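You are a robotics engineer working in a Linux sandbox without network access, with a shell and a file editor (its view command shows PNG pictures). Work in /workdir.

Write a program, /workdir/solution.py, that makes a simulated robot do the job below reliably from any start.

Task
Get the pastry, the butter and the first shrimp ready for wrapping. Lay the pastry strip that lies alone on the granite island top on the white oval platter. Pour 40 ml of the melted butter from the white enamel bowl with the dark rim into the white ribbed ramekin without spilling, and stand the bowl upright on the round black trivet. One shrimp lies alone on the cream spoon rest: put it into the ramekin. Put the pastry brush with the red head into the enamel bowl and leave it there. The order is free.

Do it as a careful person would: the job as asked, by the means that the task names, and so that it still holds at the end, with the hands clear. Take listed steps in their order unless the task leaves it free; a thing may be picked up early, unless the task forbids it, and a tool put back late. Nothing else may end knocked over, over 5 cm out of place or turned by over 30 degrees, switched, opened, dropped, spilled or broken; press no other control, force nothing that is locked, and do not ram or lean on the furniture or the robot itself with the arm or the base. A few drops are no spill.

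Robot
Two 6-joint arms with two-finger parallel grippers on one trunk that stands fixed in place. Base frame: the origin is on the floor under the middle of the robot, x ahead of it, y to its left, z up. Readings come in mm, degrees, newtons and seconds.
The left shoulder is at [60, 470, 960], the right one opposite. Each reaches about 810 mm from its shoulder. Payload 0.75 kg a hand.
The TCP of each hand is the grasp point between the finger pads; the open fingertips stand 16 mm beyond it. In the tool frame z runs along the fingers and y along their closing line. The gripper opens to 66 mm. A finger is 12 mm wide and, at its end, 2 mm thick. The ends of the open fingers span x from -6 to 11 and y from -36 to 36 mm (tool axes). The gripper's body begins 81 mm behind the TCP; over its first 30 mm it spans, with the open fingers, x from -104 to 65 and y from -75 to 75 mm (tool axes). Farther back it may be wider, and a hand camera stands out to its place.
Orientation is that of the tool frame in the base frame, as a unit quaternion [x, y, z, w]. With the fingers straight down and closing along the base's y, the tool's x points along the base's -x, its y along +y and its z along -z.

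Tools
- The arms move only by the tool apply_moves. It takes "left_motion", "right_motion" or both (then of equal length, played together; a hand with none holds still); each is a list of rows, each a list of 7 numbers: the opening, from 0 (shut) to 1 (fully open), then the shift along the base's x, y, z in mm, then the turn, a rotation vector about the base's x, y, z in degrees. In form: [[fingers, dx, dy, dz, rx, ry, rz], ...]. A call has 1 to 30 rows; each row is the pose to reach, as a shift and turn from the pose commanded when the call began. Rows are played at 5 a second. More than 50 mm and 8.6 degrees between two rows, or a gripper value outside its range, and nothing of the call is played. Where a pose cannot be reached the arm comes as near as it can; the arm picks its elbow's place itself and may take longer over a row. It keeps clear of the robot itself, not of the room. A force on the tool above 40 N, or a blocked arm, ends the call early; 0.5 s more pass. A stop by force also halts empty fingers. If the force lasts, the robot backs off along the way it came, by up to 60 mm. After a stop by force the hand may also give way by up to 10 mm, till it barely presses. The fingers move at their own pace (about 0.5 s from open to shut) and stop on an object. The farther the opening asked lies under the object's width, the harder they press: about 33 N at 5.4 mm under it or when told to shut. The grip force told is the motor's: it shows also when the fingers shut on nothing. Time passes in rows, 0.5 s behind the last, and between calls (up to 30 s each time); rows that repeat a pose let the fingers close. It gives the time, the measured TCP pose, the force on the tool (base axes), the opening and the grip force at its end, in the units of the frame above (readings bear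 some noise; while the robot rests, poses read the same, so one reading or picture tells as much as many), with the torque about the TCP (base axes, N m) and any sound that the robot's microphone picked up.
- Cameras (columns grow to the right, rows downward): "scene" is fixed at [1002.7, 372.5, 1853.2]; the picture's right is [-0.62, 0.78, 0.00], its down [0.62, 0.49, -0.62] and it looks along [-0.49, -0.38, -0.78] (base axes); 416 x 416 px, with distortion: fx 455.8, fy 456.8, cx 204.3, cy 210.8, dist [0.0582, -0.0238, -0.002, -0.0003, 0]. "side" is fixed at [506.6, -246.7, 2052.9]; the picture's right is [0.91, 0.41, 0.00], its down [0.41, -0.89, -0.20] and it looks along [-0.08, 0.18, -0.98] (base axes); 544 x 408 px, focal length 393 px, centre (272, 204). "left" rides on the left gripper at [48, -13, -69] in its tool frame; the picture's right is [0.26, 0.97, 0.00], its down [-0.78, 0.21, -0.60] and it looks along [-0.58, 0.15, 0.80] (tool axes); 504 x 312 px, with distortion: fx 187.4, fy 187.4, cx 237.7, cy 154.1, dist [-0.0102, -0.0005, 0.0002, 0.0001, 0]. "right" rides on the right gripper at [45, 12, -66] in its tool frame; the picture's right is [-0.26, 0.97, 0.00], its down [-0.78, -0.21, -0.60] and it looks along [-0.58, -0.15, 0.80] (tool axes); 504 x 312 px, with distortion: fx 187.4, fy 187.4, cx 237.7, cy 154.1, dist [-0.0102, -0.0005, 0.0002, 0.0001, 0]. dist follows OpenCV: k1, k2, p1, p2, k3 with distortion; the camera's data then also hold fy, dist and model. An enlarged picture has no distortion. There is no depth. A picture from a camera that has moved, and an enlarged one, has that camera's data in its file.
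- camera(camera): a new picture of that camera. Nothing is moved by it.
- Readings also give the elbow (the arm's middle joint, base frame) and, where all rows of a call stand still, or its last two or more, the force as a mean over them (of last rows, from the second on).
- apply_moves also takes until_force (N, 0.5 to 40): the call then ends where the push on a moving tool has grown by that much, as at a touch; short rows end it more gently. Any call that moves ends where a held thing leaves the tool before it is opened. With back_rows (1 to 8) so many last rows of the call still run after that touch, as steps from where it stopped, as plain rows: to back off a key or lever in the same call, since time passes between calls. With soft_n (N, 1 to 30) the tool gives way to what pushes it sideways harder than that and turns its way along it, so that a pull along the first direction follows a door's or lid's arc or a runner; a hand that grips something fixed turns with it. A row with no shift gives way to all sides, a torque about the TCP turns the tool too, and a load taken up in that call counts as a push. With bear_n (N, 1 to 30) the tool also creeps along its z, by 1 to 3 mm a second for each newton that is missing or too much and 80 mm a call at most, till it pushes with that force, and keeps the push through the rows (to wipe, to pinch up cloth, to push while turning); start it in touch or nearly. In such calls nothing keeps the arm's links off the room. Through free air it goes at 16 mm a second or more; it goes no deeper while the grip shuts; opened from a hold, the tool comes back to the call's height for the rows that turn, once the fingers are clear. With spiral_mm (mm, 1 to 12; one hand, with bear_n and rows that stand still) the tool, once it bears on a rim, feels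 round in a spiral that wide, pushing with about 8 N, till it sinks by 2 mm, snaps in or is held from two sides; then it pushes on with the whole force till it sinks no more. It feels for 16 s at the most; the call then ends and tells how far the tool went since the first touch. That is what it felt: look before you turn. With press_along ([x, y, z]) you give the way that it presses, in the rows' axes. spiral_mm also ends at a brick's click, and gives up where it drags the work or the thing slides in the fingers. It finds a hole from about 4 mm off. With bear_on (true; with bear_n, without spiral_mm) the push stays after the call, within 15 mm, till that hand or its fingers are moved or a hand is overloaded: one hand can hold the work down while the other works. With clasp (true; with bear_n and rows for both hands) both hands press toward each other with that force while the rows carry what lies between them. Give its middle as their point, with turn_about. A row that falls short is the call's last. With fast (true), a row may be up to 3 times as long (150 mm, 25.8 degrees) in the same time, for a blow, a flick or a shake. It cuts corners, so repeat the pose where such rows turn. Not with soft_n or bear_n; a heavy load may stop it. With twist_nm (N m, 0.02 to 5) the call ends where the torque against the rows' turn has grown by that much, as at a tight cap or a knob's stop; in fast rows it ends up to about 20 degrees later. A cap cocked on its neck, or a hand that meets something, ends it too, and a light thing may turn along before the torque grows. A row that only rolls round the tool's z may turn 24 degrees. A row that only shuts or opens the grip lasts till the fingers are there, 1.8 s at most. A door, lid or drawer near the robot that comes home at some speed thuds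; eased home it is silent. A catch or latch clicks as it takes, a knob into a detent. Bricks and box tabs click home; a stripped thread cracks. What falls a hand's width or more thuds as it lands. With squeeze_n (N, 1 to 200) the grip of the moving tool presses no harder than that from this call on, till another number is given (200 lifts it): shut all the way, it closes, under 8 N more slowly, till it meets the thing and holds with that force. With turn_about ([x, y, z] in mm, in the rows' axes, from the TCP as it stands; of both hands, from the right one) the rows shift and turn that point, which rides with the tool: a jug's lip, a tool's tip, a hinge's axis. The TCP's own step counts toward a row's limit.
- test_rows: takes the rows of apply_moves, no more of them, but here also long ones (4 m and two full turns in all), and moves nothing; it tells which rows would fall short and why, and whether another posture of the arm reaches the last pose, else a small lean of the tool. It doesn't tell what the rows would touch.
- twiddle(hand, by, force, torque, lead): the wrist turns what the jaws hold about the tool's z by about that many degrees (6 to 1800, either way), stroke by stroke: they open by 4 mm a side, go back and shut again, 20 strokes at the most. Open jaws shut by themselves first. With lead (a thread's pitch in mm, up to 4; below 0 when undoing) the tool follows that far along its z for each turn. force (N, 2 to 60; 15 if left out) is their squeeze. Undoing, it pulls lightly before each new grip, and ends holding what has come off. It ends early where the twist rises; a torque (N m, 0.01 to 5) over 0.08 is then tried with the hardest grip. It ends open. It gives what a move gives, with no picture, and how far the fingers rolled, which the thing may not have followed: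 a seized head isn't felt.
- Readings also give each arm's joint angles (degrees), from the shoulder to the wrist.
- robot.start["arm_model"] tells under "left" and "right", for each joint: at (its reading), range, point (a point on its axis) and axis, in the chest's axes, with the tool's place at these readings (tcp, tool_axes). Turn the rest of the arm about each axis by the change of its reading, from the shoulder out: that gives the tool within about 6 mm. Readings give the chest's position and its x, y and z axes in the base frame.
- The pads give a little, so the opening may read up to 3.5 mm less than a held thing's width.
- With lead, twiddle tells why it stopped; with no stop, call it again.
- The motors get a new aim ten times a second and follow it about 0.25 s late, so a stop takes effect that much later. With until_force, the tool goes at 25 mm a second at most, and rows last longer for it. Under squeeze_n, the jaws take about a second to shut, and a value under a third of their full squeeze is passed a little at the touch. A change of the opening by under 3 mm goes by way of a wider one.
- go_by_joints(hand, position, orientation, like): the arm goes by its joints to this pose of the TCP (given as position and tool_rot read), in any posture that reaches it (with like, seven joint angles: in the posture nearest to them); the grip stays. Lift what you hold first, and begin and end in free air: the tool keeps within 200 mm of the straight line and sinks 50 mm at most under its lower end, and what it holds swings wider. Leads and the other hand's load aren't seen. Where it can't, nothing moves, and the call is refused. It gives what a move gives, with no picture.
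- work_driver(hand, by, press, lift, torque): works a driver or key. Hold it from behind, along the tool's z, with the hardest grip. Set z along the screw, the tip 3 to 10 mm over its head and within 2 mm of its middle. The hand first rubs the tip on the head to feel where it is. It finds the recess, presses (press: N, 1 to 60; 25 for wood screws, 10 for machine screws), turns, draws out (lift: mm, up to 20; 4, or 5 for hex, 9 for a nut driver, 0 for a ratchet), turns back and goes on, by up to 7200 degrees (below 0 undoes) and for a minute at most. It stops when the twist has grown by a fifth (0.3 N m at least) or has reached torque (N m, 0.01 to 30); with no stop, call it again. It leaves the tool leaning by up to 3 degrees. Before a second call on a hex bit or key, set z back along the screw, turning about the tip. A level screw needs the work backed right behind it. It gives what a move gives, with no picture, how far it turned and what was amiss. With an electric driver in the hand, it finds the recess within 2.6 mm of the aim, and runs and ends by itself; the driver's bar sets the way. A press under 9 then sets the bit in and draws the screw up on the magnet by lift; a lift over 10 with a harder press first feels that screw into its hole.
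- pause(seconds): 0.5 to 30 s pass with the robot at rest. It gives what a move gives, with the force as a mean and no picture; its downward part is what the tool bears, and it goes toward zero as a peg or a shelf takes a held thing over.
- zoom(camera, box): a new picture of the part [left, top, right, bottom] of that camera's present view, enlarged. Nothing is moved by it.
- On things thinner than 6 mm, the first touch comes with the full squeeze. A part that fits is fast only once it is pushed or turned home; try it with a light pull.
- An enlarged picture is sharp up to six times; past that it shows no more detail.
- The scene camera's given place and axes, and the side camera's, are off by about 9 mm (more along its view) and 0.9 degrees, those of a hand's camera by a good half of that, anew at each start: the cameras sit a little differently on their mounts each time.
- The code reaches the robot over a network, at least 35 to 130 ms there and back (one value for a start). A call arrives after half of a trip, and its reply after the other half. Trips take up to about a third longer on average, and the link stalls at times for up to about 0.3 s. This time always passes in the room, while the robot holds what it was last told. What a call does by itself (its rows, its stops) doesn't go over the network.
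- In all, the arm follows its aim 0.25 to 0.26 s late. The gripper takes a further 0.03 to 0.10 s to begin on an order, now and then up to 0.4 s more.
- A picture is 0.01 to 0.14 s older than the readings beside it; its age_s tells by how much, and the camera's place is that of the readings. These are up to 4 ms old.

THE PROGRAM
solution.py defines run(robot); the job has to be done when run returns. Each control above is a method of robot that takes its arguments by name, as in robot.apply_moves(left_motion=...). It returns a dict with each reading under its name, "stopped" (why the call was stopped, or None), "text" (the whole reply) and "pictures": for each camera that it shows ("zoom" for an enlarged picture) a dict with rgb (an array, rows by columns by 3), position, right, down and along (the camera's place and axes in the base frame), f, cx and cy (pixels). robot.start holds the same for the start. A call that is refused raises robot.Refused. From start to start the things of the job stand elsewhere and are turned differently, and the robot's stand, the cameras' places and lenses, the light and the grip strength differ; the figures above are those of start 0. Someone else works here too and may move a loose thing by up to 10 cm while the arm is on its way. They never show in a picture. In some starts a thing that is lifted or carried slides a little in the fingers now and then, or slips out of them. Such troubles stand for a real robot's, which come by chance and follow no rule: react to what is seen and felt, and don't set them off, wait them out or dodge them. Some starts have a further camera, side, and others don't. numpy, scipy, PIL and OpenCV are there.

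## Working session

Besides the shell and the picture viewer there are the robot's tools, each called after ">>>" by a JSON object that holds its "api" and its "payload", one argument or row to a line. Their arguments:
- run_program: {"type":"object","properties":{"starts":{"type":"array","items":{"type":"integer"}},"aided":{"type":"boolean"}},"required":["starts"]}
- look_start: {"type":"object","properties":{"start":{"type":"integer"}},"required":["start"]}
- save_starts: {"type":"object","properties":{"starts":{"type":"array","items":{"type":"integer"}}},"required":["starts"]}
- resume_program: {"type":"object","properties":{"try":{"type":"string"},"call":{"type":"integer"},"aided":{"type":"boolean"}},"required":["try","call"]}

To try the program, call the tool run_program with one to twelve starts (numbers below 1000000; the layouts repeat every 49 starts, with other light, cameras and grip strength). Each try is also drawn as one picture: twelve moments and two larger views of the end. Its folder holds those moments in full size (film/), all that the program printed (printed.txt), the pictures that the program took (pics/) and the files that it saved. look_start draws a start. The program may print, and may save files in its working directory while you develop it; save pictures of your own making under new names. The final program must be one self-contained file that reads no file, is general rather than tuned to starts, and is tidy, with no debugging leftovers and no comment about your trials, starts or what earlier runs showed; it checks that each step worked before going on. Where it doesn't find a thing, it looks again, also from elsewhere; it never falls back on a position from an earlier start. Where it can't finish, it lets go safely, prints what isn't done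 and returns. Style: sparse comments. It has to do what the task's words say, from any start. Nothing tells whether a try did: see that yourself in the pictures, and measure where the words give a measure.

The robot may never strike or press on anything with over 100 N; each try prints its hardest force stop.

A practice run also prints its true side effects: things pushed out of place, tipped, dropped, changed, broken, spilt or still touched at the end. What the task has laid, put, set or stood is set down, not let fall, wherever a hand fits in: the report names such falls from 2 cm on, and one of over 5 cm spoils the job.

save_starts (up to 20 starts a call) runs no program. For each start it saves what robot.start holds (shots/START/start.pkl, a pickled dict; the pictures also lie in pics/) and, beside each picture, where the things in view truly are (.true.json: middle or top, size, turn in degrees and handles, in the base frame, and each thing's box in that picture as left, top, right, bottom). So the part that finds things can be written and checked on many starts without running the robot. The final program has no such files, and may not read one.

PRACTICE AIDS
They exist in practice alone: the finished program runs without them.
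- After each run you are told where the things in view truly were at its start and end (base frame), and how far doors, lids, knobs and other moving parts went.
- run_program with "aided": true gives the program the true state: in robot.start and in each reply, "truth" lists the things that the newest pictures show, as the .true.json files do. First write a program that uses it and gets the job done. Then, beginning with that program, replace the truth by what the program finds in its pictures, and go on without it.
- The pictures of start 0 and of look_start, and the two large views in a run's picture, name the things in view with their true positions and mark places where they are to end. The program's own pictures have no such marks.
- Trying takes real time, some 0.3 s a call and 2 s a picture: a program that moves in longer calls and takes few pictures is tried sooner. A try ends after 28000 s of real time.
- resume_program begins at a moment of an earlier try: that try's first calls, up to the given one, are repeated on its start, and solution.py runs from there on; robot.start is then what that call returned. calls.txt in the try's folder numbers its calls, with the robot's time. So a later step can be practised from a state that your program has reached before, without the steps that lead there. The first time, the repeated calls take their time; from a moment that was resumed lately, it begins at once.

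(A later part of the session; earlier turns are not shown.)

```bash
cd /workdir && cat dev/common.py dev/truthworld.py dev/lib.py dev/ds.py dev/fake.py dev/p6.py; echo ------; cat dev/x2.py dev/x3.py; ls runs
```

```text
import pickle,time
def tiles(rig,cam,mmpx=1.3):
    v=rig.first[cam]
    g=Grid((250,-660),(781,521),20).at(TOP).reshape(-1,3)
    u=v.project(g); u=u[((u>0)&(u<v.size)).all(1)]
    k=np.clip(v.pixel_size(np.array([520,-50,TOP]))/mmpx,1,6)
    lo,hi=u.min(0),u.max(0); n=np.ceil((hi-lo)/v.size*k).astype(int); out=[]
    for ij in np.ndindex(*n):
        a=lo+(hi-lo)/n*ij; b=a+(hi-lo)/n
        if ((u>=a)&(u<=b)).all(1).sum()<15: continue
        out.append(rig.snap(cam,[*np.maximum(a-2,0),*np.minimum(b+2,v.size)]))
    return out
def plain(o):
    if isinstance(o,View): return dict(o.__dict__,_view=1)
    if isinstance(o,dict): return {k:plain(v) for k,v in o.items()}
    if isinstance(o,(list,tuple)): return [plain(v) for v in o]
    return o
def begin(robot):
    np.set_printoptions(linewidth=200,suppress=True,precision=2)
    rig=Rig(robot); D={'truth':robot.start['truth'],'log':[],'views':{},'shots':[]}
    for h,a in rig.arms.items(): a.jump(PARK*MIRROR[h])
    fixed={c:tiles(rig,c) for c in rig.fixed}
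    for P,lean,yaw,roll in [((420,-460,1120),0,0,0),((470,-400,1080),25,60,70),((520,-300,1100),15,0,110),((640,-250,1110),45,0,150),((560,-420,1090),30,-50,0),((380,-330,1090),5,0,-70),((450,-190,1110),10,0,-20)]:
        q=inverse('right',pose(P,attitude(bearing(np.array(P)-SHOULDER['right'])+yaw,lean,roll)))
        rig.play({a:np.r_[a.between(a.aim,q*MIRROR[h]),[q*MIRROR[h]]] for h,a in rig.arms.items()})
        for h in HANDS: D['shots'].append(rig.snap(h))
    print(rig.calibration.fit(fixed,D['shots']),rig.reply['t'])
    D['fixed']=fixed; D['cal']=(rig.calibration.mount,rig.calibration.zero)
    play=rig.play
    def logged(aims,**kw):
        try: play(aims,**kw)
        finally:
            for a in aims: D['log'].append((rig.reply['t'],a.hand,a.aim.copy(),a.q,a.way.copy(),a.tool,a.width,rig.reply[a.hand+'_ft_force'],rig.reply[a.hand+'_moment']))
            if 'short' in rig.reply['text'] or 'sound' in rig.reply['text'] or 'heard' in rig.reply['text']: print([l for l in rig.reply['text'].split('\n') if 'short' in l or 'sound' in l or 'heard' in l])
    rig.play=logged
    return rig,D,truth_places({t['name']:t for t in robot.start['truth']})
def save(D): pickle.dump(plain(D),open('data.pkl','wb'))
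def err(arm,T,tag=''):
    M=arm.tool; print(f"{tag:10s} t={arm.rig.reply['t']:.1f} err",M[:3,3]-T[:3,3],turn_between(T[:3,:3],M[:3,:3]),'e',arm.aim-arm.q,'w',arm.width,'F',arm.rig.reply[arm.hand+'_ft_force'],'q',np.round(arm.q))
def travel(arm,T): arm.follow(arm.between(arm.q,arm.joints(T),35))
def viewpoint(arm,point,az,elev,dist,off=12):
    T=pose(np.zeros(3),attitude(az+180,90-elev-off,0)); eye=point+dist*(heading(az)*np.cos(np.radians(elev))+UP*np.sin(np.radians(elev)))
    T[:3,3]=eye-T[:3,:3]@arm.mount[:3,3]; return T
def truth_places(TR):
    P={}
    c=lambda n: np.array(TR[n]['centre'],float)
    for k,n in [('bowl','white enamel bowl'),('ramekin','ramekin'),('trivet','trivet'),('platter','serving platter'),('brush','pastry brush')]:
        if n in TR: P[k]=pose([*c(n)[:2],TOP],spin(2,TR[n]['yaw'] if k in('platter','brush') else 0))
    s=c('peeled shrimp')
    P['rest']=pose([s[0]+4.8,s[1]-1.2,TOP])
    P['board']=pose([s[0]+101,s[1]-400,TOP])
    P['shrimp']=P['rest']@DISH_SEAT@pose([-5.3,3.8,-3.5],spin(2,6))
    return P
import glob,sys,pickle,time,os
sys.path.insert(0,'/workdir')
from mont import mont
for _f in sorted(glob.glob('/workdir/src/[a-y]_*.py')): exec(compile(open(_f).read(),_f,'exec'))
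np.set_printoptions(linewidth=200,suppress=True,precision=2)
def qof(rd,h): return np.delete(rd[h+'_joint angles'],2)*MIRROR[h]
def told(rd,h): return pose(rd[h+'_position'],Rotation.from_quat(rd[h+'_tool_rot']).as_matrix())
def unplain(o):
    if isinstance(o,dict):
        if '_view' in o:
            v=View.__new__(View); v.__dict__.update(o); return v
        return {k:unplain(v) for k,v in o.items()}
    if isinstance(o,list): return [unplain(v) for v in o]
    return o
def load(run,name='data.pkl'): return unplain(pickle.load(open(f'/workdir/runs/{run}/{name}','rb')))
def gridpic(v,c,half,z,res=0.25,step=10,marks=()):
    g=Grid(np.array(c[:2])-half,np.array(c[:2])+half,res); im=g.mosaic(v if isinstance(v,list) else [v],z)[0][:,:,::-1].copy()
    hx,hy=np.broadcast_to(half,2)
    for t in range(-300,301,step):
        i=int((t+hx)/res); j=int((t+hy)/res)
        if 0<=i<im.shape[0]: im[i,::3]=(255,0,0); cv2.putText(im,str(t),(0,i),0,0.35,(0,255,0))
        if 0<=j<im.shape[1]: im[::3,j]=(255,0,0); cv2.putText(im,str(t),(j,10),0,0.35,(0,255,0))
    for m in marks:
        for p in np.atleast_2d(m):
            s=on_plane((v[0] if isinstance(v,list) else v).T,(v[0] if isinstance(v,list) else v).rays(p[None]),z)[0]; cv2.circle(im,(int((s[1]-g.low[1])/res),int((s[0]-g.low[0])/res)),1,(0,0,255),-1)
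    return im
def over(v,pts,k=1.0,gam=0.8):
    im=cv2.resize((255*(v.rgb[:,:,::-1]/255.)**gam).astype(np.uint8),None,fx=k,fy=k,interpolation=cv2.INTER_CUBIC)
    for n,P in enumerate(pts):
        for u in v.project(np.atleast_2d(P)):
            if abs(u).max()<1e4: cv2.circle(im,(int((u[0]+.5)*k),int((u[1]+.5)*k)),1,[(0,0,255),(0,255,0),(255,0,0),(255,0,255),(0,255,255)][n%5],-1)
    return im
from lib import *
exec(open('/workdir/dev/truthworld.py').read())
def fix(v):
    if not hasattr(v,'hidden'): v.hidden=np.zeros(v.rgb.shape[:2],np.uint8); v.colours=None
    return v
def start_set(run):
    D=load(run); P=truth_places({t['name']:t for t in D['truth']})
    for vs in list(D['fixed2'].values())+list(D['views'].values()):
        for v in vs:
            fix(v)
            for h in HANDS: v.hide(h,forward(h,PARK*MIRROR[h]+[0,1.4,.4,0,0,0]),66)
    for v in D['shots']:
        fix(v).hide(v.name,forward(v.name,v.q+D['cal'][1][v.name]),66)
    return D,P
RUNS=sorted(os.path.basename(r) for r in glob.glob('/workdir/runs/011_*'))
def overl(v,O,T,k=1): 
    im=over(v,[carry(T,O.points)],k); m=cv2.resize(v.hidden,im.shape[1::-1],interpolation=cv2.INTER_NEAREST)>0; im[m,0]=120; return im
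# kinematic stand-in for the robot, to catch plain errors before a run
from lib import *
import json
from tools_tab import truth
class Fake:
    class Refused(Exception): pass
    def __init__(s,n):
        s.start=pickle.load(open(f'/workdir/shots/{n}/start.pkl','rb')); s.start['truth']=list(truth(n).values())
        s.T={h:told(s.start,h) for h in HANDS}; s.t=0; s.w={h:66. for h in HANDS}; s.calls=0
    def rep(s,**k):
        r=dict(s.start); r.update(t=s.t,stopped=None,text='',**k); s.calls+=1
        for h in HANDS:
            q=inverse(h,s.T[h]); q=q-np.array([0,-1.4,-.4,0,-.17,0]); T=forward(h,q)
            r[h+'_position']=T[:3,3]; r[h+'_tool_rot']=Rotation.from_matrix(T[:3,:3]).as_quat(); r[h+'_joint angles']=np.insert(q*MIRROR[h],2,0); r[h+'_gripper_width']=s.w[h]
        return r
    def go_by_joints(s,hand,position,orientation,like): s.T[hand]=pose(position,Rotation.from_quat(orientation).as_matrix()); s.t+=2; return s.rep()
    def apply_moves(s,**k):
        for h in HANDS:
            if h+'_motion' in k:
                m=np.array(k[h+'_motion']); assert 1<=len(m)<=30
                a=np.r_[np.zeros((1,7)),m]; assert np.linalg.norm(np.diff(a[:,1:4],axis=0),axis=1).max()<50
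                Rr=turn(a[:,4:]); assert np.linalg.norm(turn_between(Rr[:-1],Rr[1:]),axis=1).max()<8.6
                s.T[h]=pose(s.T[h][:3,3]+m[-1,1:4],turn(m[-1,4:])@s.T[h][:3,:3]); s.w[h]=max(m[-1,0]*66,5); n=len(m)
        s.t+=n*.2+.6; return s.rep()
    def pause(s,seconds): s.t+=seconds; return s.rep()
    def camera(s,camera): return s.rep()
    def zoom(s,camera,box): return s.rep(pictures={'zoom':s.start['pictures'][camera]})
if __name__=='__main__':
    ns={}; exec(compile(open('/workdir/solution.py').read(),'solution','exec'),ns); ns['Calibration'].fit=lambda *a:0; os.chdir('/tmp')
    f=Fake(int(sys.argv[1])); ns['run'](f); print(f.t,f.calls)
from lib import *
from tools_tab import truth
exec(open('truthworld.py').read())
def d(p):
    if p.pose is None: return 'none'
    z=p.pose[:3,2]; return f"{p.score:5.1f} {p.hand[0]} L{np.degrees(np.arccos(-z[2])):3.0f} az{bearing(z):4.0f} x{p.pose[2,0]:4.1f}"
def strip_of(TR):
    k=np.array(TR['kataifi pastry strip']['centre'],float); return carry(pose([*k[:2],TOP],spin(2,-9.5)),Grid((-106,-19),(106,19),2).at(0).reshape(-1,3))
for s in map(int,sys.argv[1:]) if len(sys.argv)>1 else range(49):
    TR=truth(s); P=truth_places(TR); rm=P['ramekin'][:3,3]; t=time.time(); o=f'{s:2d} {rm[:2]}'
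    p=plan_strip_grasp(strip_of(TR),P); dr=plan_drape(p.hand,np.linalg.inv(p.pose)@p.place,P); o+=f' strip {d(p)} drape {d(dr)} y{dr.pose[1,3]-P["platter"][1,3]:.0f}'
    p=plan_bowl_grasp(P); held=np.linalg.inv(p.pose)@p.place; sc,yaw,way=plan_pour(p.hand,held,P); st=plan_bowl_stand(p.hand,held,yaw,P)
    o+=f' | bowl {d(p)} y{bearing(p.place[:3,0]):.0f} pour {sc:.1f} {yaw:.0f} {way:.0f} st {st.score:.1f} {bearing(st.place[:3,0]):.0f}'; P['bowl']=st.place
    G=shrimp_grasps(P); tg=plan_room_for_shrimp(G,P); v=tg-rm; o+=f' | room {np.linalg.norm(v):.0f}/{bearing(v):.0f}'
    if v.any(): o+=' '+d(plan_ramekin_move(tg,P))
    P['ramekin']=pose(tg); p=plan_shrimp_grasp(G,P); pu=plan_shrimp_put(p.hand,np.linalg.inv(p.pose)@p.place,P); o+=f' shr {d(p)} put {d(pu)} z{carry(pu.place,SHRIMP)[:,2].mean()-TOP-16.5:.0f}'
    P['ramekin']=pose(rm); p=plan_brush_grasp(P); o+=f' | brush {d(p)} {d(plan_brush_put(p.hand,np.linalg.inv(p.pose)@p.place,P))}'
    print(o,round(time.time()-t),flush=True)
------
def run(robot):
    rig,D,P=begin(robot)
    try: work(robot,rig,D,P)
    finally: save(D)
def work(robot,rig,D,P):
    R,L=rig.arms['right'],rig.arms['left']
    rm=P['ramekin'][:3,3]
    def shots(tag,pt,r,cams=None):
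        for c in cams or rig.fixed:
            v=rig.look(c,pt,r)
            if v: D['views'].setdefault(tag,[]).append(v)
    slant,way,phi=40,150,120
    best=[]
    for side in(-1,1):
        G=bowl_grip(slant,side); yaw=np.arange(200,300,5.); B=P['bowl']@pose(np.zeros(3),spin(2,yaw))
        e=np.minimum(ease('right',B@G),50)+np.minimum(hand_clearance('right',B@G,30,P),8)*3-abs(yaw-way-phi)*0.05
        Tp=pouring(rm,way+phi,way,np.array([40.,55,65]))@G
        print(side,e.max(),yaw[e.argmax()],ease('right',Tp),hand_clearance('right',Tp,4,P,['bowl']),hand_clearance('right',B@G,30,P)[e.argmax()])
        best.append((min(e.max(),ease('right',Tp).min(),hand_clearance('right',Tp,4,P,['bowl']).min()*3),side,yaw[e.argmax()]))
    _,side,yaw=max(best); G=bowl_grip(slant,side); B=P['bowl']@pose(np.zeros(3),spin(2,yaw)); T=B@G; D['G']=G
    V=viewpoint(L,rm+[0,0,25],125,42,210); print('view',inverse('left',V),hand_clearance('left',V,66,P))
    travel(L,shifted(V,[0,0,40])); L.glide(V); err(L,V,'view')
    shots('empty',rm+[0,0,25],55,rig.fixed+['left']); shots('bowl0',B[:3,3]+[0,0,50],100)
    up=B[:3,:3]@spin(1,BOWL_FLARE)[:,2]
    R.set_fingers(30)
    travel(R,shifted(T,up*90)); err(R,shifted(T,up*90),'over')
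    R.glide(shifted(T,up*42),tolerance=1.5); err(R,shifted(T,up*42),'pre')
    R.glide(T,step=5,tolerance=1.2,rows=4); err(R,T,'at')
    shots('at',T[:3,3],110); D['views']['at'].append(rig.snap('right'))
    R.set_fingers(0,200); err(R,T,'shut'); print(rig.reply['text'])
    shots('shut',T[:3,3],110); D['views']['shut'].append(rig.snap('right'))
    R.load=2.5,(np.linalg.inv(G)@[0,0,25,1])[:3]
    for dz in(10,20,35,61):
        R.glide(shifted(T,[0,0,dz]),step=5); err(R,shifted(T,[0,0,dz]),'lift')
    R.settle(shifted(T,[0,0,61])); err(R,shifted(T,[0,0,61]),'lifted')
    shots('lifted',B[:3,3]+[0,0,110],110); D['views']['lifted'].append(rig.snap('right')); D['lifted']=R.tool
    print([t for t in rig.robot.camera(camera='side')['truth'] if 'bowl' in t['name']])
    s=np.linspace(0,1,25)[1:]; end=pouring(rm,way+phi,way,np.array(36.)); c1=carry(end,np.array([[0,0,BOWL_HEIGHT]]))[0]; c0=B[:3,3]
    path=bowl_pose(c0+s[:,None]*(c1-c0),yaw+s*(way+phi-yaw),way,36*s)@G
    print(ease('right',path))
    R.trace(path,tolerance=1.2); err(R,path[-1],'carried'); D['pour']=[]
    for tilt in [36,40,43,46,48,50,52,54,56,58,60,62]:
        Tp=pouring(rm,way+phi,way,np.array(float(tilt)))@G
        R.glide(Tp,step=3,tolerance=1.2); rig.wait(1.0); err(R,Tp,f'tilt{tilt}')
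        shots(f'tilt{tilt}',rm+[0,0,25],55,['left'])
        if tilt in(36,50,56,62): shots(f'tilt{tilt}',rm+[0,0,70],140); D['views'][f'tilt{tilt}'].append(rig.snap('right'))
        r=rig.robot.camera(camera='side'); D['pour'].append((tilt,R.tool,r['truth'])); print([t for t in r['truth'] if 'bowl' in t['name'] or 'ramekin' in t['name']])
    Tp=pouring(rm,way+phi,way,np.array(40.))@G; R.glide(Tp,step=5); rig.wait(1.0)
    c0=carry(Tp@np.linalg.inv(G),np.array([[0,0,BOWL_HEIGHT]]))[0]; c1=P['trivet'][:3,3]
    path=bowl_pose(c0+s[:,None]*(c1-c0),way+phi+s*(250-way-phi),way,40*(1-s))@G
    print(ease('right',path))
    R.trace(path,tolerance=1.2); err(R,path[-1],'trivet')
    for dz in(-25,-35,-40,-43,-46,-49):
        Tq=shifted(path[-1],[0,0,dz]); R.glide(Tq,step=4); err(R,Tq,'down')
    shots('down',c1+[0,0,60],130)
    R.load=0,np.zeros(3); R.set_fingers(30); err(R,Tq,'open')
    R.glide(shifted(Tq,(Tq@np.linalg.inv(G))[:3,:3]@spin(1,BOWL_FLARE)[:,2]*70)); R.follow(R.between(R.q,PARK+[0,15,-10,0,0,0]))
    shots('full',rm+[0,0,25],55,rig.fixed+['left']); shots('bowl1',c1+[0,0,68],100)
def run(robot):
    rig,D,P=begin(robot)
    try: work(robot,rig,D,P)
    finally: save(D)
def work(robot,rig,D,P):
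    R,L=rig.arms['right'],rig.arms['left']
    rm=P['ramekin'][:3,3]
    def shots(tag,pt,r,cams=None,name=None):
        for c in cams or rig.fixed:
            v=rig.look(c,pt,r) if c in rig.fixed else rig.snap(c)
            if v: D['views'].setdefault(tag,[]).append(v)
        if name: print(tag,[t for t in robot.camera(camera='side')['truth'] if name in t['name']])
    def descend(arm,T,tag):
        q=arm.joints(T); arm.move(arm.raised(q,110)); arm.move(arm.raised(q,35),15)
        H=forward(arm.hand,arm.raised(q,35)+rig.calibration.zero[arm.hand]); arm.settle(H); err(arm,H,tag+' pre')
        arm.move(arm.raised(q,8),6); ok=arm.lower(q); err(arm,T,tag+f' {ok}')
    def park(a): a.move(a.raised(a.q,100),15); a.move(PARK*MIRROR[a.hand])
    R.move(PARK)
    # strip
    sp=P['strip']; ax=unit(sp[-1]-sp[0]); c=sp[4]; g=c-55*ax; g[2]=TOP+3
    T,f=pinches(g,bearing(ax),[0.],[0.]); sc=np.minimum(ease('left',T),40)/5+np.minimum(hand_clearance('left',T,50,P),6)+4*-T[:,2,2]
    T=T[sc.argmax()]; T[2,3]+=TOP+1.5-carry(T,hand_points(50))[:,2].min(); print('strip',T[:3,2],hand_clearance('left',T,50,P))
    L.set_fingers(50); descend(L,T,'strip'); shots('strip at',g,130,rig.fixed+['left'])
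    L.set_fingers(0,4); err(L,T,'shut'); print(rig.reply['left_grasp_force'])
    T1=shifted(T,-50*ax+[0,0,3]); L.glide(T1,step=6); err(L,T1,'drag'); shots('drag',c-50*ax,140,None,'strip')
    for h in(25,60,110):
        L.glide(shifted(T1,[0,0,h]),step=8); err(L,shifted(T1,[0,0,h]),'lift'); shots(f'lift{h}',c-50*ax+[0,0,h/2],140,rig.fixed+['left'],'strip')
    tgt=pose(P['platter'][:3,3]+[0,0,5.5+6],spin(2,-85-bearing(ax)))@pose(-c)@T; print(ease('left',tgt),hand_clearance('left',tgt,40,P))
    q=L.joints(tgt); L.move(L.raised(q,110),20); shots('over',tgt[:3,3]+[0,-50,50],160)
    for h in(60,30,10):
        L.move(L.raised(q,h),8); shots(f'down{h}',tgt[:3,3]+[0,-50,20],160,['scene'])
    print(L.lower(q)); err(L,tgt,'laid'); L.set_fingers(48); park(L); shots('laid',P['platter'][:3,3],170,None,'strip')
    # shrimp
    sp=P['shrimp']; tang=bearing(np.gradient(sp,axis=0)); best=[]
    for hand in HANDS:
      for i in range(1,7):
        T,f=pinches(sp[i],tang[i],np.arange(-32,33,8.),np.arange(-24,25,8.))
        e=ease(hand,T); ok=e>8; T,f,e=T[ok],f[ok],e[ok]
        if not len(T): continue
        for dz in(-5,-3,-1,1):
            T2=shifted(T,[0,0,dz]); c=hand_clearance(hand,T2,30,P,['bowl'] if hand=='left' else [])
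            sc=np.where(c<0,-99,np.minimum(c,3)+np.minimum(e,25)/5-f*.6-dz*.7-0.15*(i-2.5)**2); j=sc.argmax(); best.append((sc[j],hand,i,dz,c[j],e[j],f[j],T2[j]))
    b=max(best,key=lambda b:b[0]); print(b); hand,T=b[1],b[-1]; A=rig.arms[hand]
    A.set_fingers(30); descend(A,T,'shrimp'); shots('shrimp at',sp[3],70,rig.fixed+[hand],'shrimp')
    A.set_fingers(0,5); err(A,T,'shut'); shots('shrimp shut',sp[3],70,rig.fixed+[hand],'shrimp'); held=carry(np.linalg.inv(A.tool),sp)
    A.move(A.raised(A.q,70),8); err(A,T,'lifted'); shots('shrimp up',A.tool[:3,3],70,rig.fixed+[hand],'shrimp')
    yaw,pitch,drop=combinations(np.arange(-60,61,10.),np.arange(0,41,5.),[0,5,10,15,20,25,30.])
    az=bearing(T[:3,2]); Rm=spin(2,az+yaw)@spin(1,pitch)@spin(2,-az)@T[:3,:3]; pts=held@np.swapaxes(Rm,1,2)
    p=rm-(pts.max(1)+pts.min(1))/2; p[:,2]=922.5+9+drop-pts[:,:,2].min(1); Tp=pose(p,Rm)
    c=hand_clearance(hand,Tp,30,P); e=ease(hand,Tp); sc=np.where(c<1,-99,np.minimum(c,4))+np.minimum(e,25)/5-drop/5-pitch/20-abs(yaw)/100; j=sc.argmax(); print(yaw[j],pitch[j],drop[j],c[j],e[j])
    descend(A,Tp[j],'put'); shots('put',rm+[0,0,40],80,None,'shrimp'); A.set_fingers(min(A.width+10,34)); park(A); shots('put2',rm+[0,0,40],70,None,'shrimp')
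    # brush
    B=P['brush']; g=carry(B,np.array([[-58,0,2.]]))[0]
    T,f=pinches(g,bearing(B[:3,0]),[-10,0,10.],[-15,0,15.]); f=f+3*(1+T[:,2,2]); T[:,2,3]+=TOP+1.5-carry(T,hand_points(44))[:,:,2].min(1)
    s0=np.minimum(ease('right',T),30)/5+np.minimum(hand_clearance('right',T,44,P,['brush']),8)-f; k=np.argsort(-s0)[:40]; T,s0=T[k],s0[k]
    beta=np.arange(0,360,15.); Bp=P['bowl']@pose(np.zeros(3),spin(2,beta))@pose([30,0,6],spin(1,34))@pose([-103,0,0])
    Tp=Bp[None]@(np.linalg.inv(B)@T)[:,None]; sc=s0[:,None]+np.minimum(ease('right',Tp),30)/5+np.minimum(hand_clearance('right',Tp,36,P,['brush']),8)
    i,j=np.unravel_index(sc.argmax(),sc.shape); print('brush',s0[i],sc[i,j],beta[j],T[i,:3,2],Tp[i,j,:3,2])
    R.set_fingers(44); descend(R,T[i],'brush'); shots('brush at',g,130,rig.fixed+['right'])
    R.set_fingers(0,200); err(R,T[i],'shut'); R.move(R.raised(R.q,150),15); shots('brush up',R.tool[:3,3],170,rig.fixed+['right'],'brush')
    descend(R,Tp[i,j],'brush in'); shots('brush in',P['bowl'][:3,3]+[0,0,60],140,None,'brush'); R.set_fingers(36); shots('brush let',P['bowl'][:3,3]+[0,0,60],140,None,'brush'); park(R)
    shots('end',P['bowl'][:3,3]+[0,0,60],140,None,'brush')
004_start3
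005_start1
006_start1
007_start3
007_start5
007_start8
008_start5
008_start8
009_start0
009_start5
009_start8
010_start0
010_start4
010_start5
010_start8
011_start100
011_start102
011_start104
011_start109
011_start112
011_start118
011_start122
011_start129
011_start131
011_start138
011_start140
011_start145
```

View /workdir/start0/pics/000_scene.png

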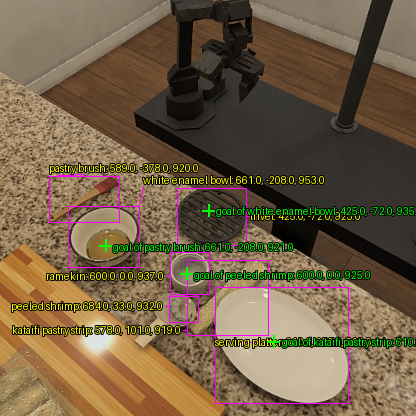

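View /workdir/start0/pics/000_side.png

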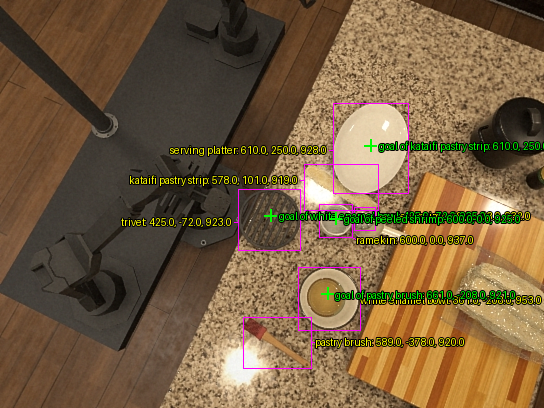

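```bash
cd /workdir && ls runs/010_start4 runs/010_start4/pics | head -80; cat runs/010_start4/printed.txt | cut -c1-260 | head -90; cat dev/t19.py dev/t20.py dev/t21.py dev/t22.py dev/t15.py dev/t18.py
```

```text
runs/010_start4:
calls.txt
data.pkl
film
film.png
pics
printed.txt
solution.py

runs/010_start4/pics:
000_left.json
000_left.png
000_right.json
000_right.png
000_scene.json
000_scene.png
000_side.json
000_side.png
003_zoom.json
003_zoom.png
004_zoom.json
004_zoom.png
005_zoom.json
005_zoom.png
006_zoom.json
006_zoom.png
007_zoom.json
007_zoom.png
010_left.json
010_left.png
011_right.json
011_right.png
013_left.json
013_left.png
014_right.json
014_right.png
017_left.json
017_left.png
018_right.json
018_right.png
020_left.json
020_left.png
021_right.json
021_right.png
024_left.json
024_left.png
025_right.json
025_right.png
027_left.json
027_left.png
028_right.json
028_right.png
031_left.json
031_left.png
032_right.json
032_right.png
045_zoom.json
045_zoom.png
046_zoom.json
046_zoom.png
047_left.json
047_left.png
052_zoom.json
052_zoom.png
053_zoom.json
053_zoom.png
054_side.json
054_side.png
057_zoom.json
057_zoom.png
058_zoom.json
058_zoom.png
059_left.json
059_left.png
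060_side.json
060_side.png
062_zoom.json
062_zoom.png
063_zoom.json
063_zoom.png
{'left': 6, 'right': 7} 23.7
strip [ 0.52 -0.09 -0.85] 6.229967897188556
strip pre  t=45.8 err [ 0.91 -0.41  0.92] [ 0.01 -0.25 -0.27] e [ 0.09 -0.14 -0.83  0.06  0.21  0.01] w 49.9 F [-4.5, 6.0, 2.2] q [-61.  30.  71.  32.  57. -63.]
strip True t=49.8 err [ 2.18 -1.47  4.93] [-0.7  -0.42  0.18] e [-0.01 -0.17 -1.04  0.16  0.61  0.05] w 49.9 F [-9.0, 16.5, -2.3] q [-61.  33.  70.  32.  57. -64.]
shut       t=54.4 err [ 2.77 -1.41  4.69] [-0.37 -0.32  0.71] e [-0.01 -0.47 -0.34  0.16 -0.19  0.15] w 0.0 F [-2.9, 6.3, 1.8] q [-61.  34.  70.  32.  58. -64.]
14.8
drag       t=58.4 err [ 1.85  0.1  -0.09] [-0.47  0.13  0.15] e [-0.47 -2.82  0.06  0.5  -0.01 -0.27] w 0.0 F [9.7, -18.8, -1.2] q [-65.  27.  81.  34.  56. -70.]
drag [{'name': 'kataifi pastry strip', 'centre': [434.0, 11.0, 920.0], 'corners': [[548.0, 3.0, 917.0], [321.0, 47.0, 922.0], [325.0, 32.0, 916.0], [542.0, -29.0, 914.0]], 'top_z': 929.0}]
lift       t=60.7 err [-1.41 -1.37  1.47] [-0.38  0.11 -0.04] e [-0.3  -2.72 -0.84  0.36  0.33  0.11] w 0.0 F [2.0, -2.2, -8.5] q [-66.  26.  78.  33.  59. -68.]
lift25 [{'name': 'kataifi pastry strip', 'centre': [419.0, 13.0, 931.0], 'corners': [[523.0, 11.0, 917.0], [325.0, 52.0, 937.0], [325.0, 52.0, 937.0], [520.0, -21.0, 914.0]], 'top_z': 955.0}]
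lift       t=63.2 err [-1.56 -1.11  0.24] [-0.08 -0.18  0.11] e [-0.1  -2.73 -0.86  0.06  0.3   0.53] w 0.0 F [1.7, -2.4, -7.4] q [-66.  24.  74.  32.  65. -65.]
lift60 [{'name': 'kataifi pastry strip', 'centre': [413.0, 13.0, 951.0], 'corners': [[511.0, 9.0, 916.0], [325.0, 51.0, 974.0], [325.0, 51.0, 974.0], [507.0, -23.0, 914.0]], 'top_z': 990.0}]
lift       t=66.2 err [-0.04  0.33  3.6 ] [-0.2  -0.08 -0.19] e [ 0.16 -2.45 -0.68  0.24  0.14 -0.01] w 0.0 F [-0.7, 0.1, -6.9] q [-66.  24.  65.  30.  73. -60.]
lift110 [{'name': 'kataifi pastry strip', 'centre': [402.0, 15.0, 989.0], 'corners': [[475.0, 7.0, 914.0], [328.0, 54.0, 1028.0], [328.0, 54.0, 1028.0], [471.0, -23.0, 922.0]], 'top_z': 1044.0}]
59.80936249630902 1.245993579437711
False
laid       t=85.3 err [ 0.88 -0.07  2.65] [-0.46 -0.01  0.5 ] e [ 0.06  0.29 -0.55 -0.06  0.19 -0.12] w 0.0 F [-11.5, 3.7, 3.3] q [-20.  24.  85. -31.  60.  78.]
laid [{'name': 'kataifi pastry strip', 'centre': [524.0, 188.0, 929.0], 'corners': [[549.0, 145.0, 933.0], [551.0, 207.0, 927.0], [477.0, 250.0, 936.0], [485.0, 117.0, 925.0]], 'top_z': 948.0}]
(np.float64(10.205771697831509), 'right', 3, -5, np.float64(3.0), np.float64(22.98302515582421), np.float64(1.4222222222222223), array([[ -0.63,  -0.6 ,   0.49, 586.68],
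       [ -0.57,   0.79,   0.23, -75.19],
       [ -0.52,  -0.14,  -0.84, 945.75],
       [  0.  ,   0.  ,   0.  ,   1.  ]]))
shrimp pre t=111.3 err [ 1.05  0.66 -0.17] [ 0.15 -0.39  0.06] e [-0.1  -0.71 -0.43  0.   -0.02  0.14] w 29.9 F [-16.0, -13.5, -3.1] q [ 40.  42.  49. -12.  54.   3.]
shrimp True t=119.5 err [ 0.42 -0.46 -1.58] [ 0.21  0.05 -0.03] e [-0.   -0.3  -0.22 -0.22 -0.29  0.04] w 30.1 F [-22.9, -18.9, -2.1] q [ 40.  45.  49. -12.  54.   3.]
shrimp at [{'name': 'peeled shrimp', 'centre': [582.0, -68.0, 932.0], 'corners': [[601.0, -45.0, 933.0], [589.0, -31.0, 931.0], [554.0, -85.0, 926.0], [584.0, -89.0, 935.0]], 'top_z': 943.0}]
shut       t=122.4 err [-0.65  1.9  -2.02] [ 0.15 -0.09  0.31] e [-0.3  -0.3  -0.32  0.08 -0.09 -0.06] w 14.0 F [-7.4, -6.3, 2.2] q [ 40.  45.  49. -12.  54.   3.]
shrimp shut [{'name': 'peeled shrimp', 'centre': [583.0, -70.0, 933.0], 'corners': [[608.0, -65.0, 937.0], [590.0, -34.0, 931.0], [554.0, -87.0, 927.0], [577.0, -92.0, 931.0]], 'top_z': 946.0}]
lifted     t=125.8 err [-2.26 -1.01 64.07] [ 3.67 -4.5   0.23] e [-0.2  -3.06 -0.62 -0.02 -0.19  0.04] w 10.8 F [0.4, 1.6, -7.0] q [ 40.  39.  49. -12.  54.   3.]
shrimp up [{'name': 'peeled shrimp', 'centre': [584.0, -75.0, 994.0], 'corners': [[607.0, -69.0, 999.0], [599.0, -48.0, 973.0], [555.0, -88.0, 986.0], [566.0, -96.0, 994.0]], 'top_z': 1012.0}]
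-50.0 0.0 15.0 4.0 32.49448327808079
put pre    t=135.0 err [0.36 0.55 1.82] [ 0.11 -0.04  0.21] e [ 0.24 -2.87  0.17 -0.32 -0.52  0.16] w 10.8 F [5.3, 5.1, -3.7] q [ 51.  34.  57. -35.  77.  66.]
put True   t=140.2 err [ 0.27  2.49 -3.29] [ 0.23 -0.43  0.53] e [ 0.04 -0.6  -0.44 -0.06 -0.34 -0.19] w 10.8 F [-11.3, -12.9, -0.9] q [ 51.  38.  58. -35.  76.  66.]
put [{'name': 'peeled shrimp', 'centre': [499.0, -103.0, 942.0], 'corners': [[528.0, -96.0, 922.0], [468.0, -89.0, 937.0], [470.0, -103.0, 945.0], [518.0, -118.0, 946.0]], 'top_z': 960.0}]
put2 [{'name': 'peeled shrimp', 'centre': [498.0, -107.0, 930.0], 'corners': [[523.0, -116.0, 930.0], [533.0, -92.0, 927.0], [467.0, -94.0, 928.0], [475.0, -116.0, 933.0]], 'top_z': 940.0}]
brush 14.0 28.0 75.0 [-0. -0. -1.] [-0.14 -0.54 -0.83]
brush pre  t=157.7 err [-0.27 -0.61 -0.53] [ 0.38 -0.43 -0.04] e [ 0.01 -0.2  -0.01 -0.16 -0.05  0.23] w 43.7 F [3.8, 1.3, 6.3] q [ 3.  7. 99. -2. 67. -2.]
brush True t=162.9 err [-0.77 -0.48 -2.13] [-0.18 -0.1  -0.15] e [ 0.01 -0.26 -0.67  0.26  0.34 -0.23] w 43.7 F [-8.2, -0.7, 1.4] q [ 4. 12. 99. -2. 68. -2.]
shut       t=164.6 err [-1.06  0.75 -2.7 ] [ 0.05  0.02 -0.15] e [-0.09 -0.36 -0.57 -0.04  0.24 -0.33] w 16.1 F [-11.8, -0.7, -0.5] q [ 4. 12. 99. -2. 68. -2.]
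brush up [{'name': 'pastry brush', 'centre': [393.0, -456.0, 1045.0], 'size': [206.0, 36.0, 11.0], 'yaw': -175.0, 'tilt': 21, 'foot_top_z': [1003.0, 1086.0], 'handles': [[429.0, -452.0, 1058.0]]}]
brush in pre t=178.3 err [ 0.22 -0.12  1.09] [-0.2  -0.21 -0.14] e [ 0.09 -2.41 -0.03 -0.21 -0.13 -0.13] w 16.1 F [22.0, 11.8, 7.7] q [ 29.  23.  63. -28. 111. 129.]
brush in True t=186.6 err [ 0.03 -0.18 -2.43] [-0.38  0.08  0.25] e [-0.01 -0.41 -0.38 -0.21  0.32  0.02] w 16.1 F [-9.6, -7.0, -2.2] q [ 29.  28.  63. -28. 111. 129.]
brush in [{'name': 'pastry brush', 'centre': [480.0, -299.0, 981.0], 'size': [206.0, 36.0, 11.0], 'yaw': 75.0, 'tilt': 34, 'foot_top_z': [919.0, 1044.0], 'handles': [[471.0, -331.0, 1003.0]]}]
brush let [{'name': 'pastry brush', 'centre': [480.0, -299.0, 981.0], 'size': [206.0, 36.0, 11.0], 'yaw': 75.0, 'tilt': 35, 'foot_top_z': [917.0, 1044.0], 'handles': [[471.0, -330.0, 1002.0]]}]
end [{'name': 'pastry brush', 'centre': [480.0, -299.0, 981.0], 'size': [206.0, 36.0, 11.0], 'yaw': 75.0, 'tilt': 35, 'foot_top_z': [917.0, 1044.0], 'handles': [[471.0, -330.0, 1002.0]]}]
from ds import *
def circle(views,c,z0,r0,col,reach=4,freez=True):
    x=np.array([0,0,z0,r0],float)
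    for it in range(4):
        O=Outline([edges(ring(x[3],x[2],90),col)]); T=pose(c+[x[0],x[1],0])
        idx,pl,off=map(np.concatenate,zip(*(O.nearest_edges(v,T,reach if it<2 else 2) for v in views)))
        d=heading(np.arange(90)*4.)[idx]
        f=lambda x:np.r_[(pl*(c+x[:3]+x[3]*d)).sum(1)-off,x[0]*3,x[1]*3]
        x=least_squares(f,x,loss='cauchy').x
    return x,len(idx),np.median(abs(f(x)))
YEL=np.array([-2.0,0,8])
for run in RUNS:
    D,P=start_set(run); views=D['views']['bowl']+D['shots']; W=pickle.load(open(f'/workdir/runs/{run}/W.pkl','rb'))
    T=OUTLINES['bowl'].refine(views,W@P['bowl'],[5,5,5,0,0,0]); c=np.r_[T[:2,3],TOP]
    T2=OUTLINES['ramekin'].refine(D['views']['ramekin']+D['shots'],W@P['ramekin'],[5,5,5,0,0,0]); c2=np.r_[T2[:2,3],TOP]
    print(run[-3:],'rim z',(T[2,3]-TOP).round(1),circle(views,c,21,55,YEL),'| ram z',(T2[2,3]-TOP).round(1),circle(D['views']['ramekin'],c2,9,37,np.array([12.,0,0]),3))
for run in ['009_start5','009_start0','009_start8']:
    D=load(run); P=truth_places({t['name']:t for t in D['truth']})
    for tag,B,z,r in(('bowl0',P['bowl'],21,55),('bowl1',shifted(P['trivet'],[0,0,18]),9,46)):
        vs=[fix(v) for v in D['views'][tag]]; T=OUTLINES['bowl'].find(vs,B,(30,30))[0][0]; print(run,tag,T[:3,3]-B[:3,3],circle(vs,T[:3,3],z,r,YEL))
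    vs=[fix(v) for v in D['views']['full']]; T=OUTLINES['ramekin'].find(vs,P['ramekin'],(20,20))[0][0]; print('  full',circle(vs,T[:3,3],27,38,np.array([-5.0,0,8]),3))
    vs=[fix(v) for v in D['views']['empty']]; T=OUTLINES['ramekin'].find(vs,P['ramekin'],(20,20))[0][0]; print('  empty',circle(vs,T[:3,3],9,38,np.array([12.,0,0]),3))
from ds import *
im=np.full((900,1500,3),255,np.uint8)
for n,run in enumerate(['009_start5','009_start0','009_start8']):
    D=load(run); P=truth_places({t['name']:t for t in D['truth']}); O=OUTLINES['ramekin']
    v=fix([v for v in D['views']['empty'] if v.name=='left'][0]); T0=O.find([v],P['ramekin'],(12,12))[0][0]; lv=[]
    for m,tag in enumerate(['empty']+[k for k in D['views'] if k.startswith('tilt')]+['full']):
        v=fix([v for v in D['views'][tag] if v.name=='left'][0])
        T=O.refine([v],T0,[2,2,.5,0,0,0]); az=bearing(T[:3,3]-v.eye)
        z=np.arange(38,3,-0.2); t,sh=v.tints(carry(T,38*heading(az+np.arange(-60,61,2.))[None]+z[:,None,None]*UP))
        p=np.median(t@[-0.2,-1.3,1],1); p-=np.median(p[:25])
        cv2.polylines(im,[np.c_[500*n+50+np.clip(p,-.1,.5)*800,900-z*22].astype(np.int32)],False,[(255,0,0),(0,150,0),(0,0,255)][m%3])
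        lv.append([z[np.argmax(p>th)] if (p>th).any() else 0 for th in(0.04,0.07,0.1)])
    print(np.array(lv).T)
    for zz in range(5,40,5): cv2.putText(im,str(zz),(500*n,900-zz*22),0,0.5,(0,0,0)); im[900-zz*22,::5]=0
    for k in range(5): im[::5,500*n+50+80*k]=0
    # bowl in hand
    tr={f'tilt{t}':(T,[x for x in tt if 'bowl' in x['name'] and 'enamel' in x['name']][0]) for t,T,tt in D['pour']}
    for tag in ['tilt36','tilt50','tilt62']:
        vs=[fix(v) for v in D['views'][tag] if v.name=='right']; T,x=tr[tag]; vs[0].hide('right',T,5); B=T@np.linalg.inv(D['G'])
        for use in (vs,vs+[fix(v) for v in D['views'][tag] if v.q is None]):
            for v in use[1:]: v.hide('right',T,5)
            F=OUTLINES['bowl'].refine(use,B,TILTS,(12,8,5,3,2))
            print(tag,len(use),'nominal tilt',np.degrees(np.arccos(B[2,2])).round(1),'fit',np.degrees(np.arccos(F[2,2])).round(1),'true',x['tilt'],'c nominal',carry(B,np.array([[0,0,39.]]))[0]-x['centre'],'fit',carry(F,np.array([[0,0,39.]]))[0]-x['centre'],np.round(OUTLINES['bowl'].support(use,F),2))
cv2.imwrite('/tmp/a.png',im)
from ds import *
ims=[]
for run in RUNS:
    D,P=start_set(run); c=P['strip'][4]
    g=Grid(c[:2]-[190,150],c[:2]+[190,170],2.0); pts=g.at(TOP+4)
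    row=[]
    for cam,views in [('scene',D['fixed2']['scene']),('side',D['fixed2']['side']),('left',[s for s in D['shots'] if s.name=='left'])]:
        stone=np.nanmedian(tint_map(views,Grid((380,-600),(640,560),6).at(TOP)).reshape(-1,3),0)
        t=tint_map(views,pts)-stone
        y=t@[0,-1.3,1]; ok=np.isfinite(y); y=blur(np.nan_to_num(y),1.0)
        im=np.uint8(np.clip(128+y*1000,0,255)); im=cv2.cvtColor(im,cv2.COLOR_GRAY2BGR)
        m=(y>0.055)&(t[...,2]>0)&(t[...,2]<0.25)&(t[...,1]<0.05); im[m,0]=0; im[~ok]=(200,0,0)
        if cam=='scene': ims.append(g.mosaic(views,TOP+4)[0][:,:,::-1].copy())
        ims.append(im)
mont(ims,'/tmp/a.png',8,scale=1.1)
from ds import *
for run in RUNS:
    D,P=start_set(run); W=pickle.load(open(f'/workdir/runs/{run}/W.pkl','rb')); views=D['views']['shrimp']+D['shots']
    R=OUTLINES['rest'].refine(views,W@P['rest']); G=R@DISH_SEAT@pose([0,0,-3.5])
    T,s,c=OUTLINES['shrimp'].find(views,G,(20,20))[0]; L=np.linalg.inv(G)@T; M=np.linalg.inv(W@P['rest'])@R
    print(run[-3:],M[:3,3],bearing(M[:3,0]).round(1),L[:3,3],bearing(L[:3,0]).round(1),round(s,2))
from ds import *
names=sys.argv[2].split(',')
for run in RUNS:
    D,P=start_set(run); views={'scene':D['fixed2']['scene'],'side':D['fixed2']['side'],'hands':D['shots'],'sh':D['fixed2']['scene']+D['shots']}[sys.argv[1]]
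    W=pickle.load(open(f'/workdir/runs/{run}/W.pkl','rb')); s0=P['shrimp'][3]-[9,-6,4]
    P['rest']=pose([s0[0]+4.8,s0[1]-1.2,TOP]); P['shrimp']=pose(s0); o=run[-3:]
    for n in names:
        t=time.time()
        if n=='shrimp': F=OUTLINES[n].find(views,W@P['rest']@DISH_SEAT@pose([0,0,-3.5]),(20,20))
        else: F=OUTLINES[n].find(views,pose([490,-100,TOP]),(320,540))
        T,s,c=F[0]; T=np.linalg.inv(W)@T
        d=T[:3,3]-P[n][:3,3]; dy=wrap(bearing(T[:3,0])-bearing(P[n][:3,0]))
        o+=f' |{n[:4]} {d[0]:5.1f} {d[1]:5.1f} {dy:4.0f} s{s:.2f}/{c:.1f} {max([f[1] for f in F if np.linalg.norm(f[0][:3,3]-F[0][0][:3,3])>8]+[0]):.2f} {time.time()-t:.0f}s'
    print(o,flush=True)
from ds import *
ims=[]
for run in ['009_start5','009_start0']:
    D=load(run); P=truth_places({t['name']:t for t in D['truth']}); O=OUTLINES['ramekin']
    for tag in ['empty','tilt48','tilt50','tilt52','tilt54','tilt58','full']:
        v=fix([v for v in D['views'][tag] if v.name=='left'][0])
        T=O.refine([v],O.find([v],P['ramekin'],(12,12))[0][0],[5,5,1.5,0,0,0]); az=bearing(T[:3,3]-v.eye)
        a=az+np.arange(-80,80,0.6); z=np.arange(52,0,-0.2)
        p=carry(T,39*heading(a)[None]+z[:,None,None]*UP); im=v.sample(p)[0][:,:,::-1].copy(); im=np.uint8(255*(im/255)**0.6)
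        for t in range(0,52,5): i=int((52-t)/.2)-1; im[i,::6]=(255,0,0); cv2.putText(im,str(t),(0,i),0,0.35,(0,255,0))
        ims.append(im); print(run,tag,T[:3,3],O.support([v],T))
mont(ims,'/tmp/a.png',5,scale=1.2)
```

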